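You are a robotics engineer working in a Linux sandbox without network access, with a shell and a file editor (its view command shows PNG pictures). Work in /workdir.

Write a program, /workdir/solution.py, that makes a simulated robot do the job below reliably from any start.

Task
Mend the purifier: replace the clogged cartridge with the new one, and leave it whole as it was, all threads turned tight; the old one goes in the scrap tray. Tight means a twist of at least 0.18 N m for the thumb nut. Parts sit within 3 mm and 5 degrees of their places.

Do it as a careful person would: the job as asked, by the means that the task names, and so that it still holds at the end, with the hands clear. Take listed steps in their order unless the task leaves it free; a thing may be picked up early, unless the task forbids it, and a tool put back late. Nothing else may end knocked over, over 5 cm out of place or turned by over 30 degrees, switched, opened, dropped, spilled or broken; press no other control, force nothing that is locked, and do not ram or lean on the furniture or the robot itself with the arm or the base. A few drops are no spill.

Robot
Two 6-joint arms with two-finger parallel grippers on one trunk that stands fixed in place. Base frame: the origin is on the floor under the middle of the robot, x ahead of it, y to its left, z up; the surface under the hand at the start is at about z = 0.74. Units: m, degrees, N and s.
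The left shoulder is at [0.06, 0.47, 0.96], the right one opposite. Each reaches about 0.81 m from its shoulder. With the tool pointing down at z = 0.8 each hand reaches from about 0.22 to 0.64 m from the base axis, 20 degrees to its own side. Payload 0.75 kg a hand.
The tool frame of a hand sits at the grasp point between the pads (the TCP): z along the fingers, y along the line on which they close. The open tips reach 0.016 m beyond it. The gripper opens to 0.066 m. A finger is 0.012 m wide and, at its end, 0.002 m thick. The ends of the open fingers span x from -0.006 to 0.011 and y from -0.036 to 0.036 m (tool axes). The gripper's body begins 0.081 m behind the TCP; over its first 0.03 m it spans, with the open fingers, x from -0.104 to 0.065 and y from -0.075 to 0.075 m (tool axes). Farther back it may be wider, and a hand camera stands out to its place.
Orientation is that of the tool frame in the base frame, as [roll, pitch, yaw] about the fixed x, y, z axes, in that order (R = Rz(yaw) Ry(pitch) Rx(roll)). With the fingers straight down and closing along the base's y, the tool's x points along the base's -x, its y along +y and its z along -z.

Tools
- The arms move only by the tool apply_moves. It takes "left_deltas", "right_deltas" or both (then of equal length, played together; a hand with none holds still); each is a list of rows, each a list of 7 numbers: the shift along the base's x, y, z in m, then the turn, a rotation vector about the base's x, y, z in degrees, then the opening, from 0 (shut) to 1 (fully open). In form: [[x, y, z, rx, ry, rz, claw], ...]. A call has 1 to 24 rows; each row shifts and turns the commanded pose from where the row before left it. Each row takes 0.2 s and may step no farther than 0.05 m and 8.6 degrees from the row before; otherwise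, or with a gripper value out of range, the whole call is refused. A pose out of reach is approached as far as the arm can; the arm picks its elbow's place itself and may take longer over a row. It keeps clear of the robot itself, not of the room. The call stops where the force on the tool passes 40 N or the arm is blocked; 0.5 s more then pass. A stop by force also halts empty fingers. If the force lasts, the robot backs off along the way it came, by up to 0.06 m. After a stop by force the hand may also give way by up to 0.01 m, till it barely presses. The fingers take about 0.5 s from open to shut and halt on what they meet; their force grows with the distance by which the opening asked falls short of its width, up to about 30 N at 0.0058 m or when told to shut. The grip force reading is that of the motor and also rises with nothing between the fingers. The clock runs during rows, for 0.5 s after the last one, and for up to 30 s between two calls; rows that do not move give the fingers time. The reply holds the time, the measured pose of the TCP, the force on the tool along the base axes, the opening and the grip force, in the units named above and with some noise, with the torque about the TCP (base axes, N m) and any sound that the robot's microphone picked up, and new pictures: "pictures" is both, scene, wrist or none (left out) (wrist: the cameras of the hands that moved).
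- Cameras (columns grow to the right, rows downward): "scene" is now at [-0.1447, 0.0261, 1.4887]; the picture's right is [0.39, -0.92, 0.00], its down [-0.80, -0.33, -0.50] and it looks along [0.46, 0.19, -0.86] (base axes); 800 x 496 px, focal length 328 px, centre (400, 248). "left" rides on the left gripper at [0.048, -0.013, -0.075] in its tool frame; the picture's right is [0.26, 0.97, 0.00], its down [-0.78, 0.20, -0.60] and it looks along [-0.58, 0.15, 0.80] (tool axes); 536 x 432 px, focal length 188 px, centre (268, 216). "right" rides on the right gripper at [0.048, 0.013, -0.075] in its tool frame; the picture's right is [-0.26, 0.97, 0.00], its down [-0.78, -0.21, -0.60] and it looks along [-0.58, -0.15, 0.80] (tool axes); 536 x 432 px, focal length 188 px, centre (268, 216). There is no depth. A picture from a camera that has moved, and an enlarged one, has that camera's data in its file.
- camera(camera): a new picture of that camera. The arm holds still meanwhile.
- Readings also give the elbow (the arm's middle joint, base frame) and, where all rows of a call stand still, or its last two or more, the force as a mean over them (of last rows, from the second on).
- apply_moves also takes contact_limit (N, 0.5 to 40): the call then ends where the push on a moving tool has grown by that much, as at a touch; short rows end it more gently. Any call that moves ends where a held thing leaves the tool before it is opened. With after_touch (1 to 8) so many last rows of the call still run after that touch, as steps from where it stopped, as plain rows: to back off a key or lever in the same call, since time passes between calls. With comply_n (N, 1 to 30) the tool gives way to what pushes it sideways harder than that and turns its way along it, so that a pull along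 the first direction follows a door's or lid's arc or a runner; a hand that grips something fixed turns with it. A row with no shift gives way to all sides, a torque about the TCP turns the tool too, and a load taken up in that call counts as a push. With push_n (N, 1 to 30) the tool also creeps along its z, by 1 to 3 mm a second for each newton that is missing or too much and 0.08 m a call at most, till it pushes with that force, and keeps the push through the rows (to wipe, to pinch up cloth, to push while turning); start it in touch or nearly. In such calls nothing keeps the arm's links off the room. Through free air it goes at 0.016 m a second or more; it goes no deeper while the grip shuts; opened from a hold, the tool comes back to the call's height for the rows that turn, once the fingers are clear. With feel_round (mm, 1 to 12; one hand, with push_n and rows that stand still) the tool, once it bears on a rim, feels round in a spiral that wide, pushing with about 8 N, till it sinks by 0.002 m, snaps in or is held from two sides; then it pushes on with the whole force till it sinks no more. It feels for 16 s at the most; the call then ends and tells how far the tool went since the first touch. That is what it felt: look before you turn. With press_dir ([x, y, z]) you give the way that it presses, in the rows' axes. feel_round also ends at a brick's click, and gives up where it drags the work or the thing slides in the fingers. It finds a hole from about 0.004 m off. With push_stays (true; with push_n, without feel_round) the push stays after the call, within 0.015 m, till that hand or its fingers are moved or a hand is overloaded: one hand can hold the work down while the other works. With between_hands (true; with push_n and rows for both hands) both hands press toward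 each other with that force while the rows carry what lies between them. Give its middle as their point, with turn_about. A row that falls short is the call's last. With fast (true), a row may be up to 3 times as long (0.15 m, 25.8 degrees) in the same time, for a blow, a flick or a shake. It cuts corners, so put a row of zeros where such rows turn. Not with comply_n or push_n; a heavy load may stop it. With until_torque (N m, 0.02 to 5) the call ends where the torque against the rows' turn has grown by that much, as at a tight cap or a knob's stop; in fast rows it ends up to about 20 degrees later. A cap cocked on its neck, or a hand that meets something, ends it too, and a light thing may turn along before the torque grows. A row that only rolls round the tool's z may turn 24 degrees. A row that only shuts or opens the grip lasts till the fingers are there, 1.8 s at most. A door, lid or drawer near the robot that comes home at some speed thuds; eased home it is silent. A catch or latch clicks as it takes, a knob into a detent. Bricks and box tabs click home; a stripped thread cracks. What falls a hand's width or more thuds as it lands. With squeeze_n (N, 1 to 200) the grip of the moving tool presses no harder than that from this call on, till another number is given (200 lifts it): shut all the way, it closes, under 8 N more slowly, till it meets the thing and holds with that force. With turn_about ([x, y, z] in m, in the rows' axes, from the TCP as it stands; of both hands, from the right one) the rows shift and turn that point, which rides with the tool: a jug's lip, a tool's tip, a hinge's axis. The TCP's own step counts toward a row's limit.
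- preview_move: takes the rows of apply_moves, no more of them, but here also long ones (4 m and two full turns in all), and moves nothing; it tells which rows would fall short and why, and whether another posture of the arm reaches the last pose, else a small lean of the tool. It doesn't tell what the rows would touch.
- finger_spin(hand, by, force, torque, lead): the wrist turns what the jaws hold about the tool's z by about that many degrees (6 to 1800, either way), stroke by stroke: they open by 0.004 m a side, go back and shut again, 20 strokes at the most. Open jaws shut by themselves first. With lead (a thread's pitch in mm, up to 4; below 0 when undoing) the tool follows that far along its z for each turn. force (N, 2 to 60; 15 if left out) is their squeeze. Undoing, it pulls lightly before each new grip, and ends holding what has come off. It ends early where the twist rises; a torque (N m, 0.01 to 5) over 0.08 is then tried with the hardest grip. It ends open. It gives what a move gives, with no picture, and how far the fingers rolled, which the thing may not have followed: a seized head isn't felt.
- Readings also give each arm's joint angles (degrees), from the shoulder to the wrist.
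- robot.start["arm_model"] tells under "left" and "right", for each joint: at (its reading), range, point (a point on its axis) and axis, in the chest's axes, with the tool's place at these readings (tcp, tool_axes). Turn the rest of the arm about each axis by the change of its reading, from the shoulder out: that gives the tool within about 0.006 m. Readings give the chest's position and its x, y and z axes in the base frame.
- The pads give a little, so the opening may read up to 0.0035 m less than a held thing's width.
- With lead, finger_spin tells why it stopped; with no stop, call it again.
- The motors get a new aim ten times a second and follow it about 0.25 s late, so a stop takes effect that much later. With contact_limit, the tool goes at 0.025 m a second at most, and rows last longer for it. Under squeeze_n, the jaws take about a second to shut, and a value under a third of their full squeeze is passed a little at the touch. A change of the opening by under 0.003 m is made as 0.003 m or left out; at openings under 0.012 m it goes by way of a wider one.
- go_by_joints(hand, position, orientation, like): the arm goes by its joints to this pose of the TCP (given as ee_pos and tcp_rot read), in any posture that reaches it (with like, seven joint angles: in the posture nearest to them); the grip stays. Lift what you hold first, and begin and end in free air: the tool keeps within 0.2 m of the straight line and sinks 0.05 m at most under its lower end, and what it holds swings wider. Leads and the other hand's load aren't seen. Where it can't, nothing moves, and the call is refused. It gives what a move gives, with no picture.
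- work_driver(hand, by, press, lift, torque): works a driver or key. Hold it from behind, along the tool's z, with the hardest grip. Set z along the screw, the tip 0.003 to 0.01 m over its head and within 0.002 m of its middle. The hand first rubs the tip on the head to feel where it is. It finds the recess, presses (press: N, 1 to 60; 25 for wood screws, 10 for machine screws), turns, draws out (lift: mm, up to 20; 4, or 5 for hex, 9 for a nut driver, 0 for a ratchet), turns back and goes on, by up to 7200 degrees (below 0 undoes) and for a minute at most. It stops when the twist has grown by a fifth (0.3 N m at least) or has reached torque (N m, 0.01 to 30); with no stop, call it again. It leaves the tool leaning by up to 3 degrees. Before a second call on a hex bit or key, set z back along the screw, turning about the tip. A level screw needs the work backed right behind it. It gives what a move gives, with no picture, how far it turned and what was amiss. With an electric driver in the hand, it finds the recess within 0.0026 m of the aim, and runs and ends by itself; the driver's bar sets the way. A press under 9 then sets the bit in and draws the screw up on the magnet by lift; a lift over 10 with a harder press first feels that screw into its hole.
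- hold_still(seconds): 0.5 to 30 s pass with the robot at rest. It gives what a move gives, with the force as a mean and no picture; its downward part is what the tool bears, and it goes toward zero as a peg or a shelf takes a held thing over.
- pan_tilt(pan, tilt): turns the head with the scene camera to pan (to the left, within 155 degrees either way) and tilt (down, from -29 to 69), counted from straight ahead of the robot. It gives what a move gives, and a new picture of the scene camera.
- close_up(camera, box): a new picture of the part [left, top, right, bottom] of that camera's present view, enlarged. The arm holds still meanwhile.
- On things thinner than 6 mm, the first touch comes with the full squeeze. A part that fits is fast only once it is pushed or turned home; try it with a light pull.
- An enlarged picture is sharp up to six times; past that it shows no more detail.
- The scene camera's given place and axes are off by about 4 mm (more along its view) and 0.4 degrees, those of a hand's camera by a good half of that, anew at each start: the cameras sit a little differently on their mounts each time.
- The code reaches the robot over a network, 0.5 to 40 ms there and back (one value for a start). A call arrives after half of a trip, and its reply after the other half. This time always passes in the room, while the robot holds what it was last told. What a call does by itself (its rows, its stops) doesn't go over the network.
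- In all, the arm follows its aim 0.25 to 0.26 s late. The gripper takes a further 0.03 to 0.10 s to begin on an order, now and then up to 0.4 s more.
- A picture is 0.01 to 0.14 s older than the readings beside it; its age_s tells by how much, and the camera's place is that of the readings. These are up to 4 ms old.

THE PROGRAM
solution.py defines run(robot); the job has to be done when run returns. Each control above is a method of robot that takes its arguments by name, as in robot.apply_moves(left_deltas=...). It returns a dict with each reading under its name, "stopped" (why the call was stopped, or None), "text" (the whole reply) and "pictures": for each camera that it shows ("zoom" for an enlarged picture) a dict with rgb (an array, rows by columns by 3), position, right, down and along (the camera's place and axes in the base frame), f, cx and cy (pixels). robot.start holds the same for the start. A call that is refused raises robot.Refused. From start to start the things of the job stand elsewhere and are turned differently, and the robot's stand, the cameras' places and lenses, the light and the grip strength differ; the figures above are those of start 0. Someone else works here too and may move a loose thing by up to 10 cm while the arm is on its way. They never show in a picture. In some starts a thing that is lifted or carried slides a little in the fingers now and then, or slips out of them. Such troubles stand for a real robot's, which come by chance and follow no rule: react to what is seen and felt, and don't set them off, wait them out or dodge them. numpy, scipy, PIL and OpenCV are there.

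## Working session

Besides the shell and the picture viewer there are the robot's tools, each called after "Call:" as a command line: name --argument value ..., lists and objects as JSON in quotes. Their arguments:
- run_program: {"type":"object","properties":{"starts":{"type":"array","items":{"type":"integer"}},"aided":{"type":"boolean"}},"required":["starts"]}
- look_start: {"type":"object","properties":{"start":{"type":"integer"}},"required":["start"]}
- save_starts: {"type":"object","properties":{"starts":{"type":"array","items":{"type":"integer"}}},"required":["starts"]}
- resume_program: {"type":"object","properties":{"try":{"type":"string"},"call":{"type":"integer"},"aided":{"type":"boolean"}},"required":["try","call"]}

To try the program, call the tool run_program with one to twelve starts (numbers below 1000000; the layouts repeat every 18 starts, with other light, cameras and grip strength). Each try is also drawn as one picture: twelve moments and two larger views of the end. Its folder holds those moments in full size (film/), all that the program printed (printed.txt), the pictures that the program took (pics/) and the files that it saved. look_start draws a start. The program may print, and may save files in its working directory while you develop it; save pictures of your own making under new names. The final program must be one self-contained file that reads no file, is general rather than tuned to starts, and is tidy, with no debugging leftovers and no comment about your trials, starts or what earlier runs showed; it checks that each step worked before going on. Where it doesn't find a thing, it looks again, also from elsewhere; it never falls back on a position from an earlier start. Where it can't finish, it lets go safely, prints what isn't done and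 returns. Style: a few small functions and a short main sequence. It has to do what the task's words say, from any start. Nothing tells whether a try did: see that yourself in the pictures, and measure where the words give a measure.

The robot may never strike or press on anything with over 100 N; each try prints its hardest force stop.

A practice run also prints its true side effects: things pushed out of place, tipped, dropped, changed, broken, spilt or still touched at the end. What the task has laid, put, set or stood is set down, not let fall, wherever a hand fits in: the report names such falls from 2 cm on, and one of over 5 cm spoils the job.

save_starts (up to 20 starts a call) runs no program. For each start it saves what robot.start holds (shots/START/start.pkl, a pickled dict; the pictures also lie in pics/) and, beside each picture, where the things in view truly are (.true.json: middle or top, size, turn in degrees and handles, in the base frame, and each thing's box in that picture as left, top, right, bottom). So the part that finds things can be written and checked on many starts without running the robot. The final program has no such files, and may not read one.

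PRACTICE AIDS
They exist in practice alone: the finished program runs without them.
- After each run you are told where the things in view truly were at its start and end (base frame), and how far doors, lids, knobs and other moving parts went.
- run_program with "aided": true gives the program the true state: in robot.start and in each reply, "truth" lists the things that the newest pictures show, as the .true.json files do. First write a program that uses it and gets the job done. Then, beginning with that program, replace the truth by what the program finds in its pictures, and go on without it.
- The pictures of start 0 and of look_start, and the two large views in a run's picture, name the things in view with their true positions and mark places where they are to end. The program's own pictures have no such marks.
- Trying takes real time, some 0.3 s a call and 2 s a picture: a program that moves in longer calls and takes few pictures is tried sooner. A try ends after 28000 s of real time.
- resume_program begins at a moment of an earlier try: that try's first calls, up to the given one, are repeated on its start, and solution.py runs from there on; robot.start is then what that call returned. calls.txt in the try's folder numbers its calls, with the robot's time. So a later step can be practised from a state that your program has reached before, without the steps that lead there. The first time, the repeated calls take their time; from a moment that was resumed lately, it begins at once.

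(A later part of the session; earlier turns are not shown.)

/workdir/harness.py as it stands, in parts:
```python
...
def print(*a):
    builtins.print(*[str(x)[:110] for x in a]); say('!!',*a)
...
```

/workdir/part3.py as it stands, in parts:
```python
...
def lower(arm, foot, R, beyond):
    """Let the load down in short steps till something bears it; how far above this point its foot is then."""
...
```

```bash
cd /workdir && n=$(grep -n "> thread" runs/019_start126/out.txt | head -1 | cut -d: -f1); tail -n +$n runs/019_start126/out.txt | head -235 | grep -v "close_up\|> see_held\|> lower" | cut -c1-150 | sed 's/Mz=[^ ]* //; s/ w=.*//' 
```

```text
> thread  new cartridge
> over_rod   
   #353 t=464.7 l p=[445.9, 330.7, 220.4] F=[-0.3, -0.9, -2.7] j4=93.4 j7=-0.5
   #354 t=465.4 l p=[446.1, 330.9, 220.6] F=[1.2, -0.3, -0.8] j4=93.4 j7=-0.5
   #355 t=467.6 l p=[510.1, 191.0, 219.9] F=[-5.8, 4.9, -2.0] j4=52.8 j7=14.3
      fit@356 q=0.67 moved=[0.4, 0.1, -0.3] at=[507.5, 192.2, 164.6] axis=[-1.0, -7.6, 1000.0]
< see_held ([3.2, 0.3, 55.1], [0.9, -5.6, -1000.0])
      fit@357 q=0.85 moved=[0.3, -0.2, 0.1] at=[508.8, 191.0, 1.0] axis=[-0.9, -0.4, 1000.0]
   #358 t=468.9 l p=[511.1, 190.7, 212.2] F=[-1.4, 0.5, 1.2] j4=53.8 j7=14.1
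      fit@359 q=0.85 moved=[0.1, 0.3, 0.1] at=[508.7, 191.2, 1.1] axis=[-0.8, -0.3, 1000.0]
   #360 t=469.9 l p=[511.8, 190.6, 209.8] F=[0.2, -0.1, 0.9] j4=53.8 j7=14.1
      fit@361 q=0.86 moved=[0.3, 0.1, -0.1] at=[508.9, 191.3, 1.0] axis=[-0.8, -0.3, 1000.0]
   #362 t=471.0 l p=[513.1, 190.1, 204.6] F=[6.4, -3.7, 0.7] j4=54.7 j7=14.1
< over_rod ([1.3, -0.4, 148.5], [('purifier base', [0.506, 0.181, 0.811], -74.0, 0), ('new cartridge', [0.506, 0.187, 0.918], 58.0, 0), ('thumb nut', 
   #363 t=471.9 l p=[511.1, 190.9, 204.0] F=[1.1, -1.1, -0.5] j4=54.9 j7=14.1
   #364 t=472.8 l p=[511.5, 190.7, 204.2] F=[0.0, -1.2, -1.7] j4=54.9 j7=14.1
   #365 t=473.7 l p=[511.6, 190.6, 204.4] F=[0.1, 0.4, -0.3] j4=54.9 j7=14.1
   #366 t=474.7 l p=[513.2, 189.5, 204.7] F=[3.8, -2.7, 0.6] j4=54.9 j7=14.2
   #367 t=475.6 l p=[513.0, 189.3, 199.3] F=[1.1, -0.3, 1.3] j4=55.5 j7=14.2
   #368 t=476.5 l p=[513.0, 189.1, 198.2] F=[4.6, -3.4, 0.6] j4=55.7 j7=14.3
   #369 t=477.4 l p=[512.5, 189.3, 197.5] F=[4.3, -3.0, 5.3] j4=56.1 j7=14.3
   #370 t=478.4 l p=[511.8, 189.8, 192.4] F=[-2.4, 1.0, 1.2] j4=56.4 j7=14.3
   #371 t=479.3 l p=[512.2, 189.7, 191.5] F=[5.6, -3.3, 0.2] j4=56.5 j7=14.3
   #372 t=480.2 l p=[512.4, 189.6, 189.6] F=[5.2, -3.3, 0.4] j4=57.0 j7=14.3
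   #373 t=481.1 l p=[512.1, 189.7, 187.7] F=[4.7, -4.1, 0.7] j4=57.4 j7=14.3
   #374 t=482.1 l p=[512.1, 189.9, 183.3] F=[0.0, 0.6, 6.4] j4=58.2 j7=14.3
< lower (97.2, [508.8, 191.2, 31.0], [3.2, 0.3, 55.1])
   #375 t=483.0 l p=[512.3, 189.7, 187.7] F=[-6.1, 3.0, -1.6] j4=57.1 j7=14.3
      fit@376 q=0.63 moved=[-0.1, 0.2, -0.2] at=[508.9, 190.9, 132.4] axis=[9.7, -2.9, 999.9]
< see_held ([3.6, 0.2, 55.2], [-8.2, -4.9, -1000.0])
      fit@377 q=0.86 moved=[-0.2, 0.0, 0.2] at=[508.6, 191.2, 1.2] axis=[-0.7, -0.3, 1000.0]
   #378 t=484.1 l p=[511.7, 190.2, 182.8] F=[7.0, -5.2, -0.8] j4=58.2 j7=14.3
   #379 t=485.1 l p=[512.1, 189.8, 182.1] F=[6.8, -3.9, 0.1] j4=58.3 j7=14.3
   #380 t=486.0 l p=[512.1, 189.8, 182.1] F=[3.2, -1.7, -0.1] j4=58.4 j7=14.3
   #381 t=486.9 l p=[512.1, 189.8, 182.1] F=[1.1, -0.8, 1.6] j4=58.4 j7=14.3
   #382 t=487.9 l p=[511.6, 189.7, 173.0] F=[-4.0, 2.5, -0.8] j4=59.0 j7=14.4
   #383 t=488.8 l p=[512.0, 189.4, 173.0] F=[1.9, -0.4, -1.2] j4=59.0 j7=14.4
   #384 t=489.7 l p=[512.0, 189.4, 173.1] F=[1.1, -0.4, -0.2] j4=59.0 j7=14.4
   #385 t=490.6 l p=[512.2, 189.8, 170.4] F=[3.3, -2.0, 1.1] j4=59.6 j7=14.4
   #386 t=491.6 l p=[512.2, 189.6, 168.0] F=[2.7, -2.6, 1.4] j4=60.1 j7=14.4
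   #387 t=492.5 l p=[512.5, 189.7, 160.6] F=[-2.2, 1.7, 0.7] j4=60.3 j7=14.4
   #388 t=493.4 l p=[512.6, 189.7, 160.1] F=[-0.8, 0.4, -2.4] j4=60.3 j7=14.4
   #389 t=494.4 l p=[512.6, 189.8, 158.7] F=[1.9, -1.5, 1.4] j4=60.6 j7=14.4
   #390 t=495.3 l p=[512.5, 189.9, 155.8] F=[4.0, -3.0, 0.5] j4=61.2 j7=14.4
   #391 t=496.2 l p=[512.3, 189.8, 154.6] F=[3.8, -2.4, 0.7] j4=61.5 j7=14.4
   #392 t=497.2 l p=[512.1, 189.9, 151.6] F=[4.0, -2.2, 1.2] j4=62.1 j7=14.4
   #393 t=498.1 l p=[511.7, 190.3, 145.7] F=[-3.0, 2.4, -0.2] j4=62.6 j7=14.4
   #394 t=499.0 l p=[511.8, 190.2, 145.4] F=[-0.7, 0.3, 0.8] j4=62.7 j7=14.4
   #395 t=500.0 l p=[512.4, 190.1, 144.5] F=[-0.9, 0.3, 4.9] j4=62.8 j7=14.4
   #396 t=500.9 l p=[511.9, 189.8, 142.5] F=[0.0, 0.4, 1.9] j4=63.1 j7=14.4
   #397 t=501.8 l p=[512.2, 189.7, 139.9] F=[-1.8, 0.6, 2.7] j4=63.1 j7=14.4
   #398 t=502.8 l p=[512.1, 189.7, 139.6] F=[-1.5, 1.2, 2.3] j4=63.1 j7=14.4
   #399 t=503.7 l p=[512.2, 190.0, 135.7] F=[-0.9, 1.9, 2.7] j4=63.5 j7=14.4
   #400 t=504.6 l p=[512.1, 189.9, 132.3] F=[-0.8, 0.8, 1.7] j4=63.8 j7=14.4
   #401 t=505.5 l p=[512.0, 189.7, 130.8] F=[-0.7, 0.5, 8.4] j4=64.0 j7=14.4
< lower (44.4, [508.0, 191.7, 31.2], [3.6, 0.2, 55.2])
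   #402 t=506.5 l p=[512.1, 189.9, 134.6] F=[-3.0, 0.9, -3.1] j4=63.2 j7=14.4
      fit@403 q=0.71 moved=[-0.2, 0.1, -0.3] at=[508.2, 191.0, 79.1] axis=[14.6, -4.3, 999.9]
< see_held ([3.8, 0.2, 55.0], [-10.4, -4.1, -999.9])
      fit@404 q=0.85 moved=[0.1, 0.0, -0.3] at=[508.6, 191.2, 0.9] axis=[-1.0, -0.3, 1000.0]
   #405 t=507.6 l p=[511.9, 190.0, 131.0] F=[-1.5, 0.5, 3.3] j4=63.6 j7=14.4
   #406 t=508.5 l p=[512.0, 190.0, 130.9] F=[-5.3, 2.7, 6.4] j4=63.6 j7=14.4
< lower (45.0, [508.5, 190.2, 30.9], [3.8, 0.2, 55.0])
   #407 t=509.4 l p=[512.2, 189.8, 132.2] F=[0.5, -0.5, -3.1] j4=63.3 j7=14.4
      fit@408 q=0.69 moved=[-0.0, 0.1, -0.2] at=[508.3, 190.9, 76.9] axis=[15.5, -4.2, 999.9]
< see_held ([3.7, 0.2, 55.1], [-9.9, -3.6, -999.9])
      fit@409 q=0.84 moved=[0.2, 0.0, 0.3] at=[508.7, 191.2, 1.2] axis=[-0.9, -0.2, 1000.0]
   #410 t=510.6 l p=[512.3, 189.7, 132.4] F=[-2.6, 0.5, -0.5] j4=63.3 j7=14.4
   #411 t=511.5 l p=[512.3, 189.8, 130.8] F=[-7.3, 4.7, 8.9] j4=63.6 j7=14.4
< lower (44.5, [509.3, 192.1, 31.2], [3.7, 0.2, 55.1])
   #412 t=512.4 l p=[512.2, 189.8, 134.2] F=[-2.5, 0.5, -2.6] j4=62.9 j7=14.4
      fit@413 q=0.71 moved=[0.2, 0.0, -0.1] at=[508.4, 190.9, 79.0] axis=[16.5, -5.1, 999.9]
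< see_held ([3.7, 0.2, 55.1], [-9.6, -3.7, -999.9])
      fit@414 q=0.85 moved=[0.3, -0.1, -0.1] at=[508.9, 191.1, 1.0] axis=[-0.8, -0.3, 1000.0]
   #415 t=513.5 l p=[512.0, 189.9, 131.1] F=[0.4, 0.7, -2.8] j4=63.7 j7=14.4
   #416 t=514.5 l p=[512.0, 189.9, 131.3] F=[1.8, -0.6, -1.1] j4=63.7 j7=14.4
   #417 t=515.4 l p=[512.1, 189.8, 131.0] F=[-7.7, 4.9, 8.3] j4=63.7 j7=14.2
< lower (44.9, [507.4, 190.8, 31.0], [3.7, 0.2, 55.1])
   #418 t=516.3 l p=[512.2, 189.8, 135.4] F=[-3.3, 1.4, -2.8] j4=62.8 j7=14.2
      fit@419 q=0.71 moved=[0.1, 0.0, 0.1] at=[508.3, 191.0, 80.5] axis=[16.9, -5.3, 999.8]
< see_held ([3.7, 0.2, 55.1], [-9.1, -3.6, -1000.0])
      fit@420 q=0.86 moved=[-0.0, 0.2, 0.1] at=[508.8, 191.2, 1.1] axis=[-0.9, -0.3, 1000.0]
   #421 t=517.5 l p=[512.8, 189.4, 131.5] F=[-5.0, 2.9, 3.8] j4=62.9 j7=14.2
   #422 t=518.4 l p=[512.3, 189.7, 131.3] F=[-6.6, 4.4, -2.8] j4=62.9 j7=14.2
   #423 t=519.3 l p=[512.5, 189.6, 131.4] F=[-2.9, 1.5, 0.8] j4=62.9 j7=14.2
   #424 t=520.3 l p=[512.8, 189.3, 131.0] F=[-6.5, 4.4, 15.3] j4=63.0 j7=14.2
< lower (44.8, [510.0, 190.4, 31.1], [3.7, 0.2, 55.1])
   #425 t=521.2 l p=[512.1, 189.5, 130.9] F=[-2.1, 2.1, -3.9] j4=62.9 j7=14.2
      fit@426 q=0.68 moved=[0.4, 0.2, -0.1] at=[508.4, 190.8, 75.8] axis=[17.4, -5.9, 999.8]
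< see_held ([3.6, 0.2, 55.1], [-8.2, -3.5, -1000.0])
      fit@427 q=0.85 moved=[0.2, -0.3, -0.3] at=[508.9, 190.9, 0.9] axis=[-0.7, -0.2, 1000.0]
   #428 t=522.7 l p=[512.1, 189.5, 130.8] F=[2.7, -2.6, 2.7] j4=64.2 j7=14.2
   #429 t=523.6 l p=[512.1, 189.6, 130.7] F=[-2.0, 1.2, 8.9] j4=64.2 j7=14.2
< lower (44.7, [508.3, 192.6, 30.9], [3.6, 0.2, 55.1])
   #430 t=524.6 l p=[512.0, 189.7, 134.1] F=[-7.3, 4.4, -0.8] j4=63.2 j7=14.4
      fit@431 q=0.71 moved=[0.3, 0.1, -0.1] at=[508.6, 190.7, 78.9] axis=[12.9, -2.4, 999.9]
< see_held ([3.7, 0.1, 55.0], [-8.5, -3.3, -1000.0])
      fit@432 q=0.85 moved=[0.2, 0.2, 0.1] at=[508.9, 191.1, 1.0] axis=[-0.9, -0.2, 1000.0]
   #433 t=525.7 l p=[512.2, 189.5, 133.3] F=[3.2, -1.7, 0.4] j4=63.4 j7=14.4
   #434 t=526.6 l p=[512.0, 189.6, 131.1] F=[-2.1, 2.2, 7.4] j4=63.8 j7=14.5
< lower (45.1, [508.0, 189.4, 31.0], [3.7, 0.1, 55.0])
   #435 t=527.5 l p=[511.0, 190.2, 132.1] F=[0.5, 0.3, -3.2] j4=63.8 j7=14.5
      fit@436 q=0.68 moved=[0.4, 0.1, -0.4] at=[507.5, 191.4, 76.6] axis=[14.3, -3.8, 999.9]
< see_held ([3.6, 0.1, 55.1], [-8.1, -3.2, -1000.0])
      fit@437 q=0.85 moved=[0.2, 0.0, 0.1] at=[509.0, 191.0, 1.1] axis=[-0.9, -0.4, 1000.0]
   #438 t=528.7 l p=[512.3, 189.5, 130.9] F=[-5.4, 2.6, 5.8] j4=63.8 j7=14.5
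   #439 t=529.6 l p=[512.3, 189.5, 130.9] F=[-6.2, 4.0, 7.8] j4=63.8 j7=14.5
< lower (44.7, [510.8, 191.7, 31.1], [3.6, 0.1, 55.1])
   #440 t=530.5 l p=[512.1, 189.7, 135.0] F=[-1.9, 1.4, -2.0] j4=63.0 j7=14.5
      fit@441 q=0.71 moved=[0.2, 0.2, 0.0] at=[508.5, 190.9, 79.9] axis=[13.6, -2.8, 999.9]
< see_held ([3.7, 0.1, 55.0], [-7.8, -3.3, -1000.0])
      fit@442 q=0.86 moved=[-0.0, 0.1, 0.0] at=[508.9, 191.1, 1.1] axis=[-0.9, -0.2, 1000.0]
   #443 t=532.0 l p=[512.0, 189.5, 131.1] F=[6.0, -4.3, -1.1] j4=64.0 j7=14.5
   #444 t=533.0 l p=[512.1, 189.5, 131.1] F=[4.3, -2.0, 0.1] j4=64.2 j7=14.5
   #445 t=533.9 l p=[512.1, 189.5, 131.1] F=[3.9, -2.6, 4.0] j4=64.4 j7=14.5
   #446 t=534.8 l p=[512.1, 189.6, 131.0] F=[-4.6, 4.2, 8.2] j4=64.4 j7=14.5
< lower (44.9, [506.8, 191.9, 31.1], [3.7, 0.1, 55.0])
   #447 t=536.1 l p=[512.1, 189.7, 132.8] F=[-8.0, 4.8, -2.9] j4=62.8 j7=14.5
      fit@448 q=0.70 moved=[0.4, 0.0, -0.2] at=[508.4, 190.8, 77.6] axis=[18.2, -5.3, 999.8]
< see_held ([3.7, 0.1, 55.0], [-8.2, -3.2, -1000.0])
      fit@449 q=0.84 moved=[0.1, -0.1, -0.2] at=[508.9, 191.0, 0.9] axis=[-0.8, -0.3, 1000.0]
   #450 t=537.3 l p=[512.2, 189.7, 130.9] F=[-9.8, 6.8, 6.0] j4=62.7 j7=14.3
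< lower (44.9, [509.7, 188.9, 30.9], [3.7, 0.1, 55.0])
   #451 t=538.2 l p=[512.0, 189.8, 131.3] F=[5.0, -2.8, -2.3] j4=62.9 j7=14.3
      fit@452 q=0.67 moved=[0.5, 0.3, -0.3] at=[508.4, 191.2, 76.0] axis=[17.7, -5.3, 999.8]
< see_held ([3.6, 0.1, 55.1], [-7.7, -3.0, -1000.0])
      fit@453 q=0.85 moved=[0.2, 0.4, 0.2] at=[509.0, 191.3, 1.1] axis=[-0.8, -0.3, 1000.0]
   #454 t=539.7 l p=[512.2, 189.7, 130.9] F=[-0.3, -0.1, 1.3] j4=63.2 j7=14.0
   #455 t=540.6 l p=[512.3, 189.7, 130.9] F=[-0.1, -0.9, 5.5] j4=63.7 j7=14.0
   #456 t=541.6 l p=[512.4, 189.7, 130.9] F=[-7.3, 2.9, 12.8] j4=63.7 j7=13.8
< lower (44.7, [509.6, 193.5, 31.1], [3.6, 0.1, 55.1])
   #457 t=542.5 l p=[512.1, 189.6, 136.6] F=[-4.8, 3.0, -2.9] j4=62.5 j7=14.1
      fit@458 q=0.70 moved=[0.3, 0.1, -0.1] at=[508.5, 190.7, 81.5] axis=[16.7, -1.2, 999.9]
< see_held ([3.6, 0.1, 55.0], [-6.9, -2.1, -1000.0])
      fit@459 q=0.85 moved=[0.1, -0.2, -0.2] at=[508.9, 191.1, 0.9] axis=[-0.9, -0.3, 1000.0]
   #460 t=544.0 l p=[511.8, 189.3, 132.7] F=[6.5, -4.0, -0.4] j4=63.6 j7=14.4
   #461 t=545.0 l p=[511.7, 189.2, 131.5] F=[6.7, -2.6, -0.1] j4=63.9 j7=14.5
   #462 t=545.9 l p=[512.0, 189.4, 130.8] F=[1.9, -0.1, 9.3] j4=64.1 j7=14.5
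< lower (44.8, [506.7, 189.9, 30.9], [3.6, 0.1, 55.0])
   #463 t=546.8 l p=[511.8, 189.1, 135.2] F=[-2.0, 2.7, -3.0] j4=63.2 j7=14.4
      fit@464 q=0.70 moved=[0.4, 0.3, -0.1] at=[508.5, 190.2, 80.0] axis=[10.7, 0.4, 999.9]
< see_held ([3.6, 0.1, 55.0], [-7.0, -2.6, -1000.0])
      fit@465 q=0.85 moved=[0.2, 0.1, -0.1] at=[509.0, 191.1, 0.9] axis=[-1.0, -0.4, 1000.0]
   #466 t=547.9 l p=[512.3, 189.2, 132.3] F=[-10.7, 7.6, 1.6] j4=62.6 j7=14.4
   #467 t=548.9 l p=[512.6, 189.2, 130.9] F=[-7.8, 5.3, 5.9] j4=62.6 j7=14.3
   #468 t=549.8 l p=[512.6, 189.2, 130.8] F=[-9.6, 6.4, 8.6] j4=62.6 j7=14.3
< lower (44.9, [511.4, 190.6, 30.9], [3.6, 0.1, 55.0])
   #469 t=550.7 l p=[512.3, 189.8, 131.4] F=[6.0, -4.2, -1.9] j4=63.3 j7=14.3
      fit@470 q=0.69 moved=[0.3, -0.2, 0.0] at=[508.9, 190.5, 76.4] axis=[12.7, -0.3, 999.9]
< see_held ([3.6, 0.1, 55.0], [-6.3, -2.3, -1000.0])
      fit@471 q=0.85 moved=[0.1, -0.2, 0.2] at=[509.0, 190.9, 1.0] axis=[-0.9, -0.3, 1000.0]
   #472 t=552.3 l p=[511.1, 191.0, 126.9] F=[6.5, -5.1, -0.3] j4=65.0 j7=14.2
   #473 t=553.2 l p=[511.2, 191.1, 127.1] F=[0.1, -0.7, -1.7] j4=65.0 j7=14.1
   #474 t=554.1 l p=[510.8, 190.9, 124.2] F=[-0.6, 0.9, 1.0] j4=65.6 j7=14.1
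   #475 t=555.0 l p=[510.9, 190.9, 123.3] F=[-2.2, 2.2, 0.8] j4=65.6 j7=14.1
   #476 t=556.0 l p=[510.8, 191.2, 118.1] F=[-0.3, 0.3, 2.1] j4=65.6 j7=14.1
   #477 t=556.9 l p=[511.3, 191.2, 117.3] F=[0.8, -1.4, 0.4] j4=65.7 j7=14.0
   #478 t=557.8 l p=[511.6, 191.1, 115.2] F=[0.8, -1.2, 1.5] j4=65.7 j7=14.0
   #479 t=558.8 l p=[511.9, 191.1, 113.3] F=[1.2, -1.1, 1.1] j4=65.8 j7=14.0
   #480 t=559.7 l p=[511.3, 191.1, 110.1] F=[1.9, -0.9, 2.2] j4=66.1 j7=14.0
   #481 t=560.6 l p=[511.2, 191.2, 107.9] F=[0.9, -0.9, 2.0] j4=66.2 j7=14.0
   #482 t=561.5 l p=[511.8, 190.8, 105.1] F=[-0.4, 0.9, 1.4] j4=66.2 j7=14.0
   #483 t=562.5 l p=[512.1, 190.6, 104.4] F=[0.2, -0.6, 1.5] j4=66.3 j7=14.0
   #484 t=563.4 l p=[512.3, 189.9, 99.5] F=[1.1, -0.6, 0.6] j4=66.5 j7=14.0
   #485 t=564.3 l p=[512.3, 190.0, 98.5] F=[3.8, -2.7, -0.5] j4=66.7 j7=14.1
   #486 t=565.3 l p=[512.1, 190.9, 91.7] F=[-1.5, 0.3, 0.9] j4=66.7 j7=14.0
   #487 t=566.2 l p=[512.3, 190.5, 90.8] F=[4.8, -3.6, -1.7] j4=66.9 j7=14.0
   #488 t=567.1 l p=[512.4, 190.1, 90.5] F=[5.0, -3.2, -1.6] j4=67.0 j7=14.0
   #489 t=568.0 l p=[512.3, 190.3, 87.1] F=[-0.9, 1.1, 3.1] j4=67.3 j7=13.9
   #490 t=569.0 l p=[512.3, 190.4, 87.1] F=[-2.0, 0.3, 6.6] j4=67.3 j7=14.0
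< lower (1.0, [507.4, 193.0, 31.0], [3.6, 0.1, 55.0])
   #491 t=569.9 l p=[512.4, 190.3, 87.1] F=[-3.5, 1.1, 3.2] j4=67.3 j7=14.3
   #492 t=570.8 l p=[512.4, 190.3, 87.0] F=[-1.5, 1.0, 1.2] j4=67.3 j7=14.3
```

```bash
cd /workdir && cat > dev/t42.py <<'E'
# at each lower() of the new cartridge: result, and the fits just before
import sys,re,glob
for d in sorted(glob.glob('/workdir/runs/019_*')+glob.glob('/workdir/runs/014_*')):
    L=open(d+'/out.txt').read().split('\n'); on=False; out=[]; F=[]
    for l in L:
        if l.startswith('> thread'): on='new' in l
        if not on: continue
        m=re.search(r'fit@.*at=(\[.*?\]) axis=(\[.*?\])',l)
        if m: F.append((eval(m[1]),eval(m[2])))
        m=re.search(r'#\d+ t.*p=(\[.*?\]) F=(\[.*?\])',l)
        if m: last=m[1],m[2]
        if l.startswith('< see_held'): c=F[-1]
        if l.startswith('< lower'):
            b=F[-1]; out.append(f"[ax {c[1][0]-b[1][0]:.0f},{c[1][1]-b[1][1]:.0f} -> {l[9:].split(',')[0]}]")
    print(d[-12:],*out)
E
python dev/t42.py
```

```text
014_start120 [ax 8,-15 -> 1.0]
014_start121 [ax -2,-1 -> 44.4] [ax 1,-2 -> 0.9]
014_start122 [ax -13,-0 -> 0.2]
014_start123 [ax -6,20 -> -0.1]
014_start124 [ax 29,4 -> 43.9] [ax 9,-4 -> 44.2] [ax 6,-5 -> 44.3] [ax 8,-3 -> 44.3] [ax 3,-2 -> 0.2]
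014_start125 [ax -17,-22 -> -0.1]
014_start127 [ax -1,-16 -> 0.4]
014_start128 [ax -12,14 -> 0.2]
014_start130 [ax -5,-5 -> 0.7]
014_start134 [ax 20,6 -> 44.6] [ax -1,1 -> 0.2]
014_start135 [ax 9,14 -> 44.3] [ax -10,-3 -> 0.3]
014_start137
019_start126 [ax -0,-7 -> 97.2] [ax 10,-3 -> 44.4] [ax 16,-4 -> 45.0] [ax 16,-4 -> 44.5] [ax 17,-5 -> 44.9] [ax 18,-5 -> 44.8] [ax 18,-6 -> 44.7] [ax 14,-2 -> 45.1] [ax 15,-3 -> 44.7] [ax 14,-3 -> 44.9] [ax 19,-5 -> 44.9] [ax 18,-5 -> 44.7] [ax 18,-1 -> 44.8] [ax 12,1 -> 44.9] [ax 14,0 -> 1.0]
019_start129 [ax 0,1 -> 0.9]
019_start131 [ax 2,-3 -> 44.6] [ax -0,-2 -> 44.6] [ax -1,-2 -> 0.4]
019_start132 [ax -10,-8 -> 44.2] [ax 3,6 -> 44.3] [ax 3,3 -> 0.3]
019_start133 [ax -11,16 -> 0.2]
019_start134 [ax 9,-5 -> -0.2]
019_start136 [ax -18,10 -> 0.3]
019_start137 [ax -22,0 -> 0.7]
019_start138 [ax 12,7 -> 0.6]
019_start139 [ax 1,-4 -> 44.9] [ax 6,-6 -> 44.7] [ax 4,-7 -> 44.8] [ax 4,-8 -> 44.6] [ax 6,-5 -> 44.9] [ax 4,-7 -> 44.8] [ax 7,-12 -> 0.9]
019_start140 [ax -9,5 -> 0.4]
019_start141 [ax -29,2 -> 0.2]
```

```bash
cd /workdir && ls && wc -l part*.py harness.py && cat part1.py
```

```text
dev
harness.py
mont.py
out.txt
part1.py
part1_v3.py
part1_v4.py
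part2.py
part2_v3.py
part2_v4.py
part3.py
part3_v3.py
part3_v4.py
pics
runs
shots
solution.py
start0
tail.py
   267 part1.py
   252 part1_v3.py
   253 part1_v4.py
   310 part2.py
   309 part2_v3.py
   309 part2_v4.py
   703 part3.py
   661 part3_v3.py
   698 part3_v4.py
    81 harness.py
  3843 total
"""Replace the clogged cartridge of a water purifier, guided by the hand cameras."""
import copy
import itertools
from functools import partial

import cv2
import numpy as np
from scipy import ndimage
from scipy.optimize import least_squares
from scipy.spatial import ConvexHull
from scipy.spatial.transform import Rotation

UP = np.array([0.0, 0.0, 1.0])
JOINTS = [0, 1, 3, 4, 5, 6]
FRICTION = np.radians([0.05, 0.74, 0.28, 0.02, 0.11, 0.1])
SAG = np.radians([0.0, -1.0, -0.45, 0.0, -0.05, 0.0])
TOUCH = 6.0
OPEN = 0.066
TABLE = 0.74
ROD = 0.142


class Trouble(Exception):
    """A step did not work."""


def unit(v):
    return v / np.linalg.norm(v, axis=-1, keepdims=True)


def best(options):
    """The option with the highest first entry."""
    return max(options, key=lambda option: option[0])


def turn(rotvec):
    return Rotation.from_rotvec(rotvec).as_matrix()


def rotvec(R):
    return Rotation.from_matrix(R).as_rotvec()


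def align(a, b):
    """The least turn that brings direction a onto direction b."""
    normal = np.cross(a, b)
    return turn(unit(normal + 1e-12) * np.arctan2(np.linalg.norm(normal), a @ b))


def shift(before, after):
    """The row that takes one pose to another."""
    return np.r_[after[0] - before[0], np.degrees(rotvec(after[1] @ before[1].T))]


def tool_axes(heading, lean=0.0):
    """Fingers down, camera behind them as seen along the heading, tips leaning forward."""
    return Rotation.from_euler("yz", [-lean, heading]).as_matrix() @ np.diag([-1.0, 1.0, -1.0])


def camera_axes(picture):
    return turn(rotvec(np.stack([picture["right"], picture["down"], picture["along"]], 1)))


class Arm:
    """One arm, moved in true coordinates: its readings plus calibrated joint offsets."""

    def __init__(self, robot, side):
        self.robot, self.side = robot, side
        self.sign = 1 if side == "left" else -1
        model, chest = robot.start["arm_model"][side], np.array(robot.start["chest position"])
        self.axes = unit(np.array(model["axis"])[JOINTS])
        self.points = np.array(model["point"])[JOINTS] + chest
        self.home = np.radians(model["at"])[JOINTS]
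        self.limits = np.radians(model["range"])[JOINTS]
        self.home_pose = np.array(model["tcp"]) + chest, turn(rotvec(np.array(model["tool_axes"]).T))
        self.points[5], self.axes[5] = self.home_pose[0], -self.sign * self.home_pose[1][:, 2]
        self.offsets, self.claw, self.load = np.zeros(6), 1.0, None
        self.note(robot.start)
        self.aim, self.sag, self.adrift = self.read + SAG, SAG, True
        p, R = self.fk(self.read)[:2]
        picture = robot.start["pictures"][side]
        self.given_eye, self.eye_axes = (picture["position"] - p) @ R, R.T @ camera_axes(picture)
        self.eye = self.given_eye

    def fk(self, q):
        """Tool position, tool axes and Jacobian at these joint angles."""
        R, t, axes, points = np.eye(3), np.zeros(3), [], []
        for axis, point, r in zip(self.axes, self.points, turn(self.axes * (q - self.home)[:, None])):
            axes.append(R @ axis)
            points.append(R @ point + t)
            R, t = R @ r, t + R @ (point - r @ point)
        p = R @ self.home_pose[0] + t
        return p, R @ self.home_pose[1], np.r_[np.cross(axes, p - np.array(points)).T, np.transpose(axes)]

    def ik(self, p, R, q):
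        for _ in range(40):
            here, axes, J = self.fk(q)
            step = np.linalg.solve(J.T @ J + 2e-5 * np.eye(6), J.T @ np.r_[p - here, rotvec(R @ axes.T)])
            q = q + step / max(1.0, np.abs(step).max() / 0.3)
            q[2] = max(q[2], np.radians(6))
            if np.abs(step).max() < 1e-5:
                break
        return q

    def note(self, reply):
        self.reply, self.width = reply, reply[self.side + "_width"]
        self.support, self.torque = reply[self.side + "_wrist_force"][2], reply[self.side + "_moment"][2]
        R = Rotation.from_euler("xyz", reply[self.side + "_tcp_rot"], degrees=True).as_matrix()
        self.read = self.ik(np.array(reply[self.side + "_ee_pos"]), R,
                            np.radians(reply[self.side + "_joint angles"])[JOINTS])

    @property
    def pose(self):
        return self.fk(self.read + self.offsets)[:2]

    def bearing(self, p):
        out = p - self.points[1]
        return np.arctan2(out[1], out[0])

    def spare_reach(self, p, R):
        """How much farther the wrist could go before the elbow is too straight to steer well."""
        return 0.59 - np.linalg.norm(p - 0.2 * R[..., 2] - self.points[1], axis=-1)

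    def solve(self, p, R):
        """Joint angles for this pose, with the wrist unflipped and its roll in range."""
        q = np.array([-self.sign * self.bearing(p - 0.2 * R[:, 2]), 0.3, 1.4, 1.6 * (R[2, 2] > -0.5), 1.4, 0.0])
        axes = self.fk(q)[1]
        q[5] = -self.sign * np.arctan2(R[:, 0] @ axes[:, 1], R[:, 0] @ axes[:, 0])
        q = self.ik(p, R, q)
        q[5] = (q[5] + np.pi) % (2 * np.pi) - np.pi
        return q

    def move(self, p, R, step=0.035, touch=False, **options):
        """Go in a straight line, leading each joint by its friction so that none hangs back."""
        start = q = self.read
        p0, swing = self.pose[0], self.solve(p, R) - self.offsets - start
        axes = [self.fk(start + self.offsets + share * swing)[1] for share in np.linspace(0, 1, 9)]
        turned = 8 * max(np.linalg.norm(rotvec(a @ b.T)) for a, b in zip(axes, axes[1:]))
        count = int(np.ceil(max(np.linalg.norm(p - p0) / step, turned / 0.11, 1)))
        lag, rows, aim = self.aim - self.sag - q, [], self.fk(self.aim)
        for share in np.arange(1, count + 1) / count:
            axes = self.fk(start + self.offsets + share * swing)[1]
            new = self.ik(p0 + share * (p - p0), axes, q + self.offsets) - self.offsets
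            way = np.sign(new - q) * (np.abs(new - q) * count > 6e-4)
            lag = np.where(way == 0, 0.8 * np.clip(lag, -FRICTION, FRICTION), way * FRICTION)
            q, before, aim = new, aim, self.fk(new + lag + self.sag)
            row = shift(before, aim)
            parts = int(max(np.linalg.norm(row[:3]) / 0.049, np.linalg.norm(row[3:]) / 8.5)) + 1
            rows += [[*row / parts, self.claw]] * parts
        self.aim = q + lag + self.sag
        rest = [[0, 0, 0, 0, 0, 0, self.claw]] * (1 + 2 * int(np.abs(swing).max() / count > 0.025))
        if self.play(rows + rest, **options) and not touch:
            self.learn(way * (way * (self.read - start) > 0.002))
        return not self.reply["stopped"]

    def learn(self, way):
        """After a move through free air, put down to sag whatever friction does not explain."""
        seen = self.aim - self.sag - self.read
        if self.support < TOUCH and not self.adrift:
            self.sag = self.sag + 0.5 * (seen - np.where(way == 0, np.clip(seen, -FRICTION, FRICTION), way * FRICTION))

    def anchor(self):
        """The motors' aim wanders, and a stop loses it: give them a new one where the arm stands."""
        p, R = self.fk(self.read + SAG)[:2]
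        self.note(self.robot.go_by_joints(
            hand=self.side, position=p.tolist(), like=self.reply[self.side + "_joint angles"],
            orientation=Rotation.from_matrix(R).as_euler("xyz", degrees=True).tolist()))
        self.aim, self.sag, self.adrift = self.ik(p, R, self.read), SAG, False

    def trim(self, goal, point, level=False):
        """Bring this point of the tool over the goal, or also to its level, with the joints that have the least play."""
        for _ in range(3 + level):
            p, R, J = self.fk(self.read + self.offsets)
            error = goal - p - R @ point
            rising = level and abs(error[2]) > 0.0012
            if np.linalg.norm(error[:2]) < 0.0006 and not rising:
                break
            levers = (J[:3].T + np.cross(J[3:].T, R @ point)) * np.outer([1, 0, rising, 0, 1, 0], [1, 1, rising])
            change, start = error @ np.linalg.pinv(levers), self.read
            way = np.sign(change) * (np.abs(change) * np.linalg.norm(levers, axis=1) > 0.00025)
            before = self.fk(self.aim)
            self.aim = np.where(way == 0, self.aim, start + change + way * FRICTION + self.sag)
            self.play([[*shift(before, self.fk(self.aim)), self.claw], [0] * 6 + [self.claw]])
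            self.learn(way * (way * (self.read - start) > 0))

    @property
    def twist(self):
        """The wrist's roll in degrees, anticlockwise as seen from behind the hand."""
        return self.sign * np.degrees(self.read[5])

    def roll(self, degrees, step=23.0, **options):
        """Turn the last joint alone."""
        count = int(abs(degrees) / step) + 1
        row = [0, 0, 0, *(-self.fk(self.aim)[1][:, 2] * degrees / count), self.claw]
        self.aim = self.aim + np.radians([0, 0, 0, 0, 0, self.sign * degrees])
        return self.play([row] * count, **options)

    def play(self, rows, **options):
        """Run these rows; false if they were stopped."""
        for first in range(0, len(rows), 24):
            some = np.array(rows[first:first + 24], float).tolist()
            self.note(self.robot.apply_moves(**{self.side + "_deltas": some}, **options))
            if self.reply["stopped"] or "out of reach" in self.reply["text"]:
                self.aim, self.adrift = self.read + self.sag, True
            if self.lost_load:
                raise Trouble(f"the {self.load.name} slipped out of the fingers")
            if self.reply["stopped"]:
                return False
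        return True

    @property
    def lost_load(self):
        return self.load is not None and self.width < self.load.width - 0.006

    def grip(self, width):
        self.claw = float(np.clip(width / OPEN, 0, 1))
        self.play([[0, 0, 0, 0, 0, 0, self.claw]], squeeze_n=200)

    def release(self, width):
        """Stop pressing, then open the fingers."""
        self.move(*self.pose, touch=True)
        self.grip(width)

    def look(self, at=None, around=0.0):
        """A picture of the hand camera, enlarged on these points and what is around them if there are any."""
        if at is None:
            return View(self, self.robot.camera(camera=self.side)["pictures"][self.side])
        whole = self.robot.start["pictures"][self.side]
        p, R = self.pose
        seen = (np.atleast_2d(at) - p - R @ self.eye) @ R @ self.eye_axes
        scale = whole["f"] / np.maximum(seen[:, 2:], 0.02)
        uv = seen[:, :2] * scale + [whole["cx"], whole["cy"]]
        low, high = (uv - around * scale).min(0), (uv + around * scale).max(0)
        size = np.array(whole["rgb"].shape[1::-1])
        half = size / 2 * np.clip(1.25 * ((high - low) / size).max(), 0.25, 0.8)
        middle = np.clip((low + high) / 2, half, size - half)
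        box = np.r_[middle - half, middle + half].round().astype(int).tolist()
        return View(self, self.robot.close_up(camera=self.side, box=box)["pictures"]["zoom"])

    def travel(self, p, R):
        """Rise above all that stands on the table, go across and come down to this pose."""
        here, axes = self.pose
        height = TABLE + 0.165 + (max(self.load.in_hand[0][2], 0.018) if self.load else 0.018)
        if np.linalg.norm((p - here)[:2]) > 0.015:
            if here[2] < height - 0.005:
                self.go(self.within_reach(np.r_[here[:2], height], axes), axes)
            self.anchor()
            if p[2] < height - 0.005:
                self.go(self.within_reach(np.r_[p[:2], height], R), R)
        self.go(p, R)
        if self.adrift:
            self.anchor()

    def within_reach(self, p, R):
        inward = unit((self.points[1] - p) * [1, 1, 0])
        while self.spare_reach(p, R) < 0:
            p = p + 0.002 * inward
        return p

    def go(self, p, R, **options):
        if not self.move(p, R, **options):
            raise Trouble(f"the {self.side} arm was stopped: {self.reply['stopped']}")

    def withdraw(self):
        rest = np.array([0.28, 0.34 * self.sign, 1.06])
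        if self.adrift or np.linalg.norm(self.pose[0] - rest) > 0.03:
            self.travel(rest, tool_axes(0))
```

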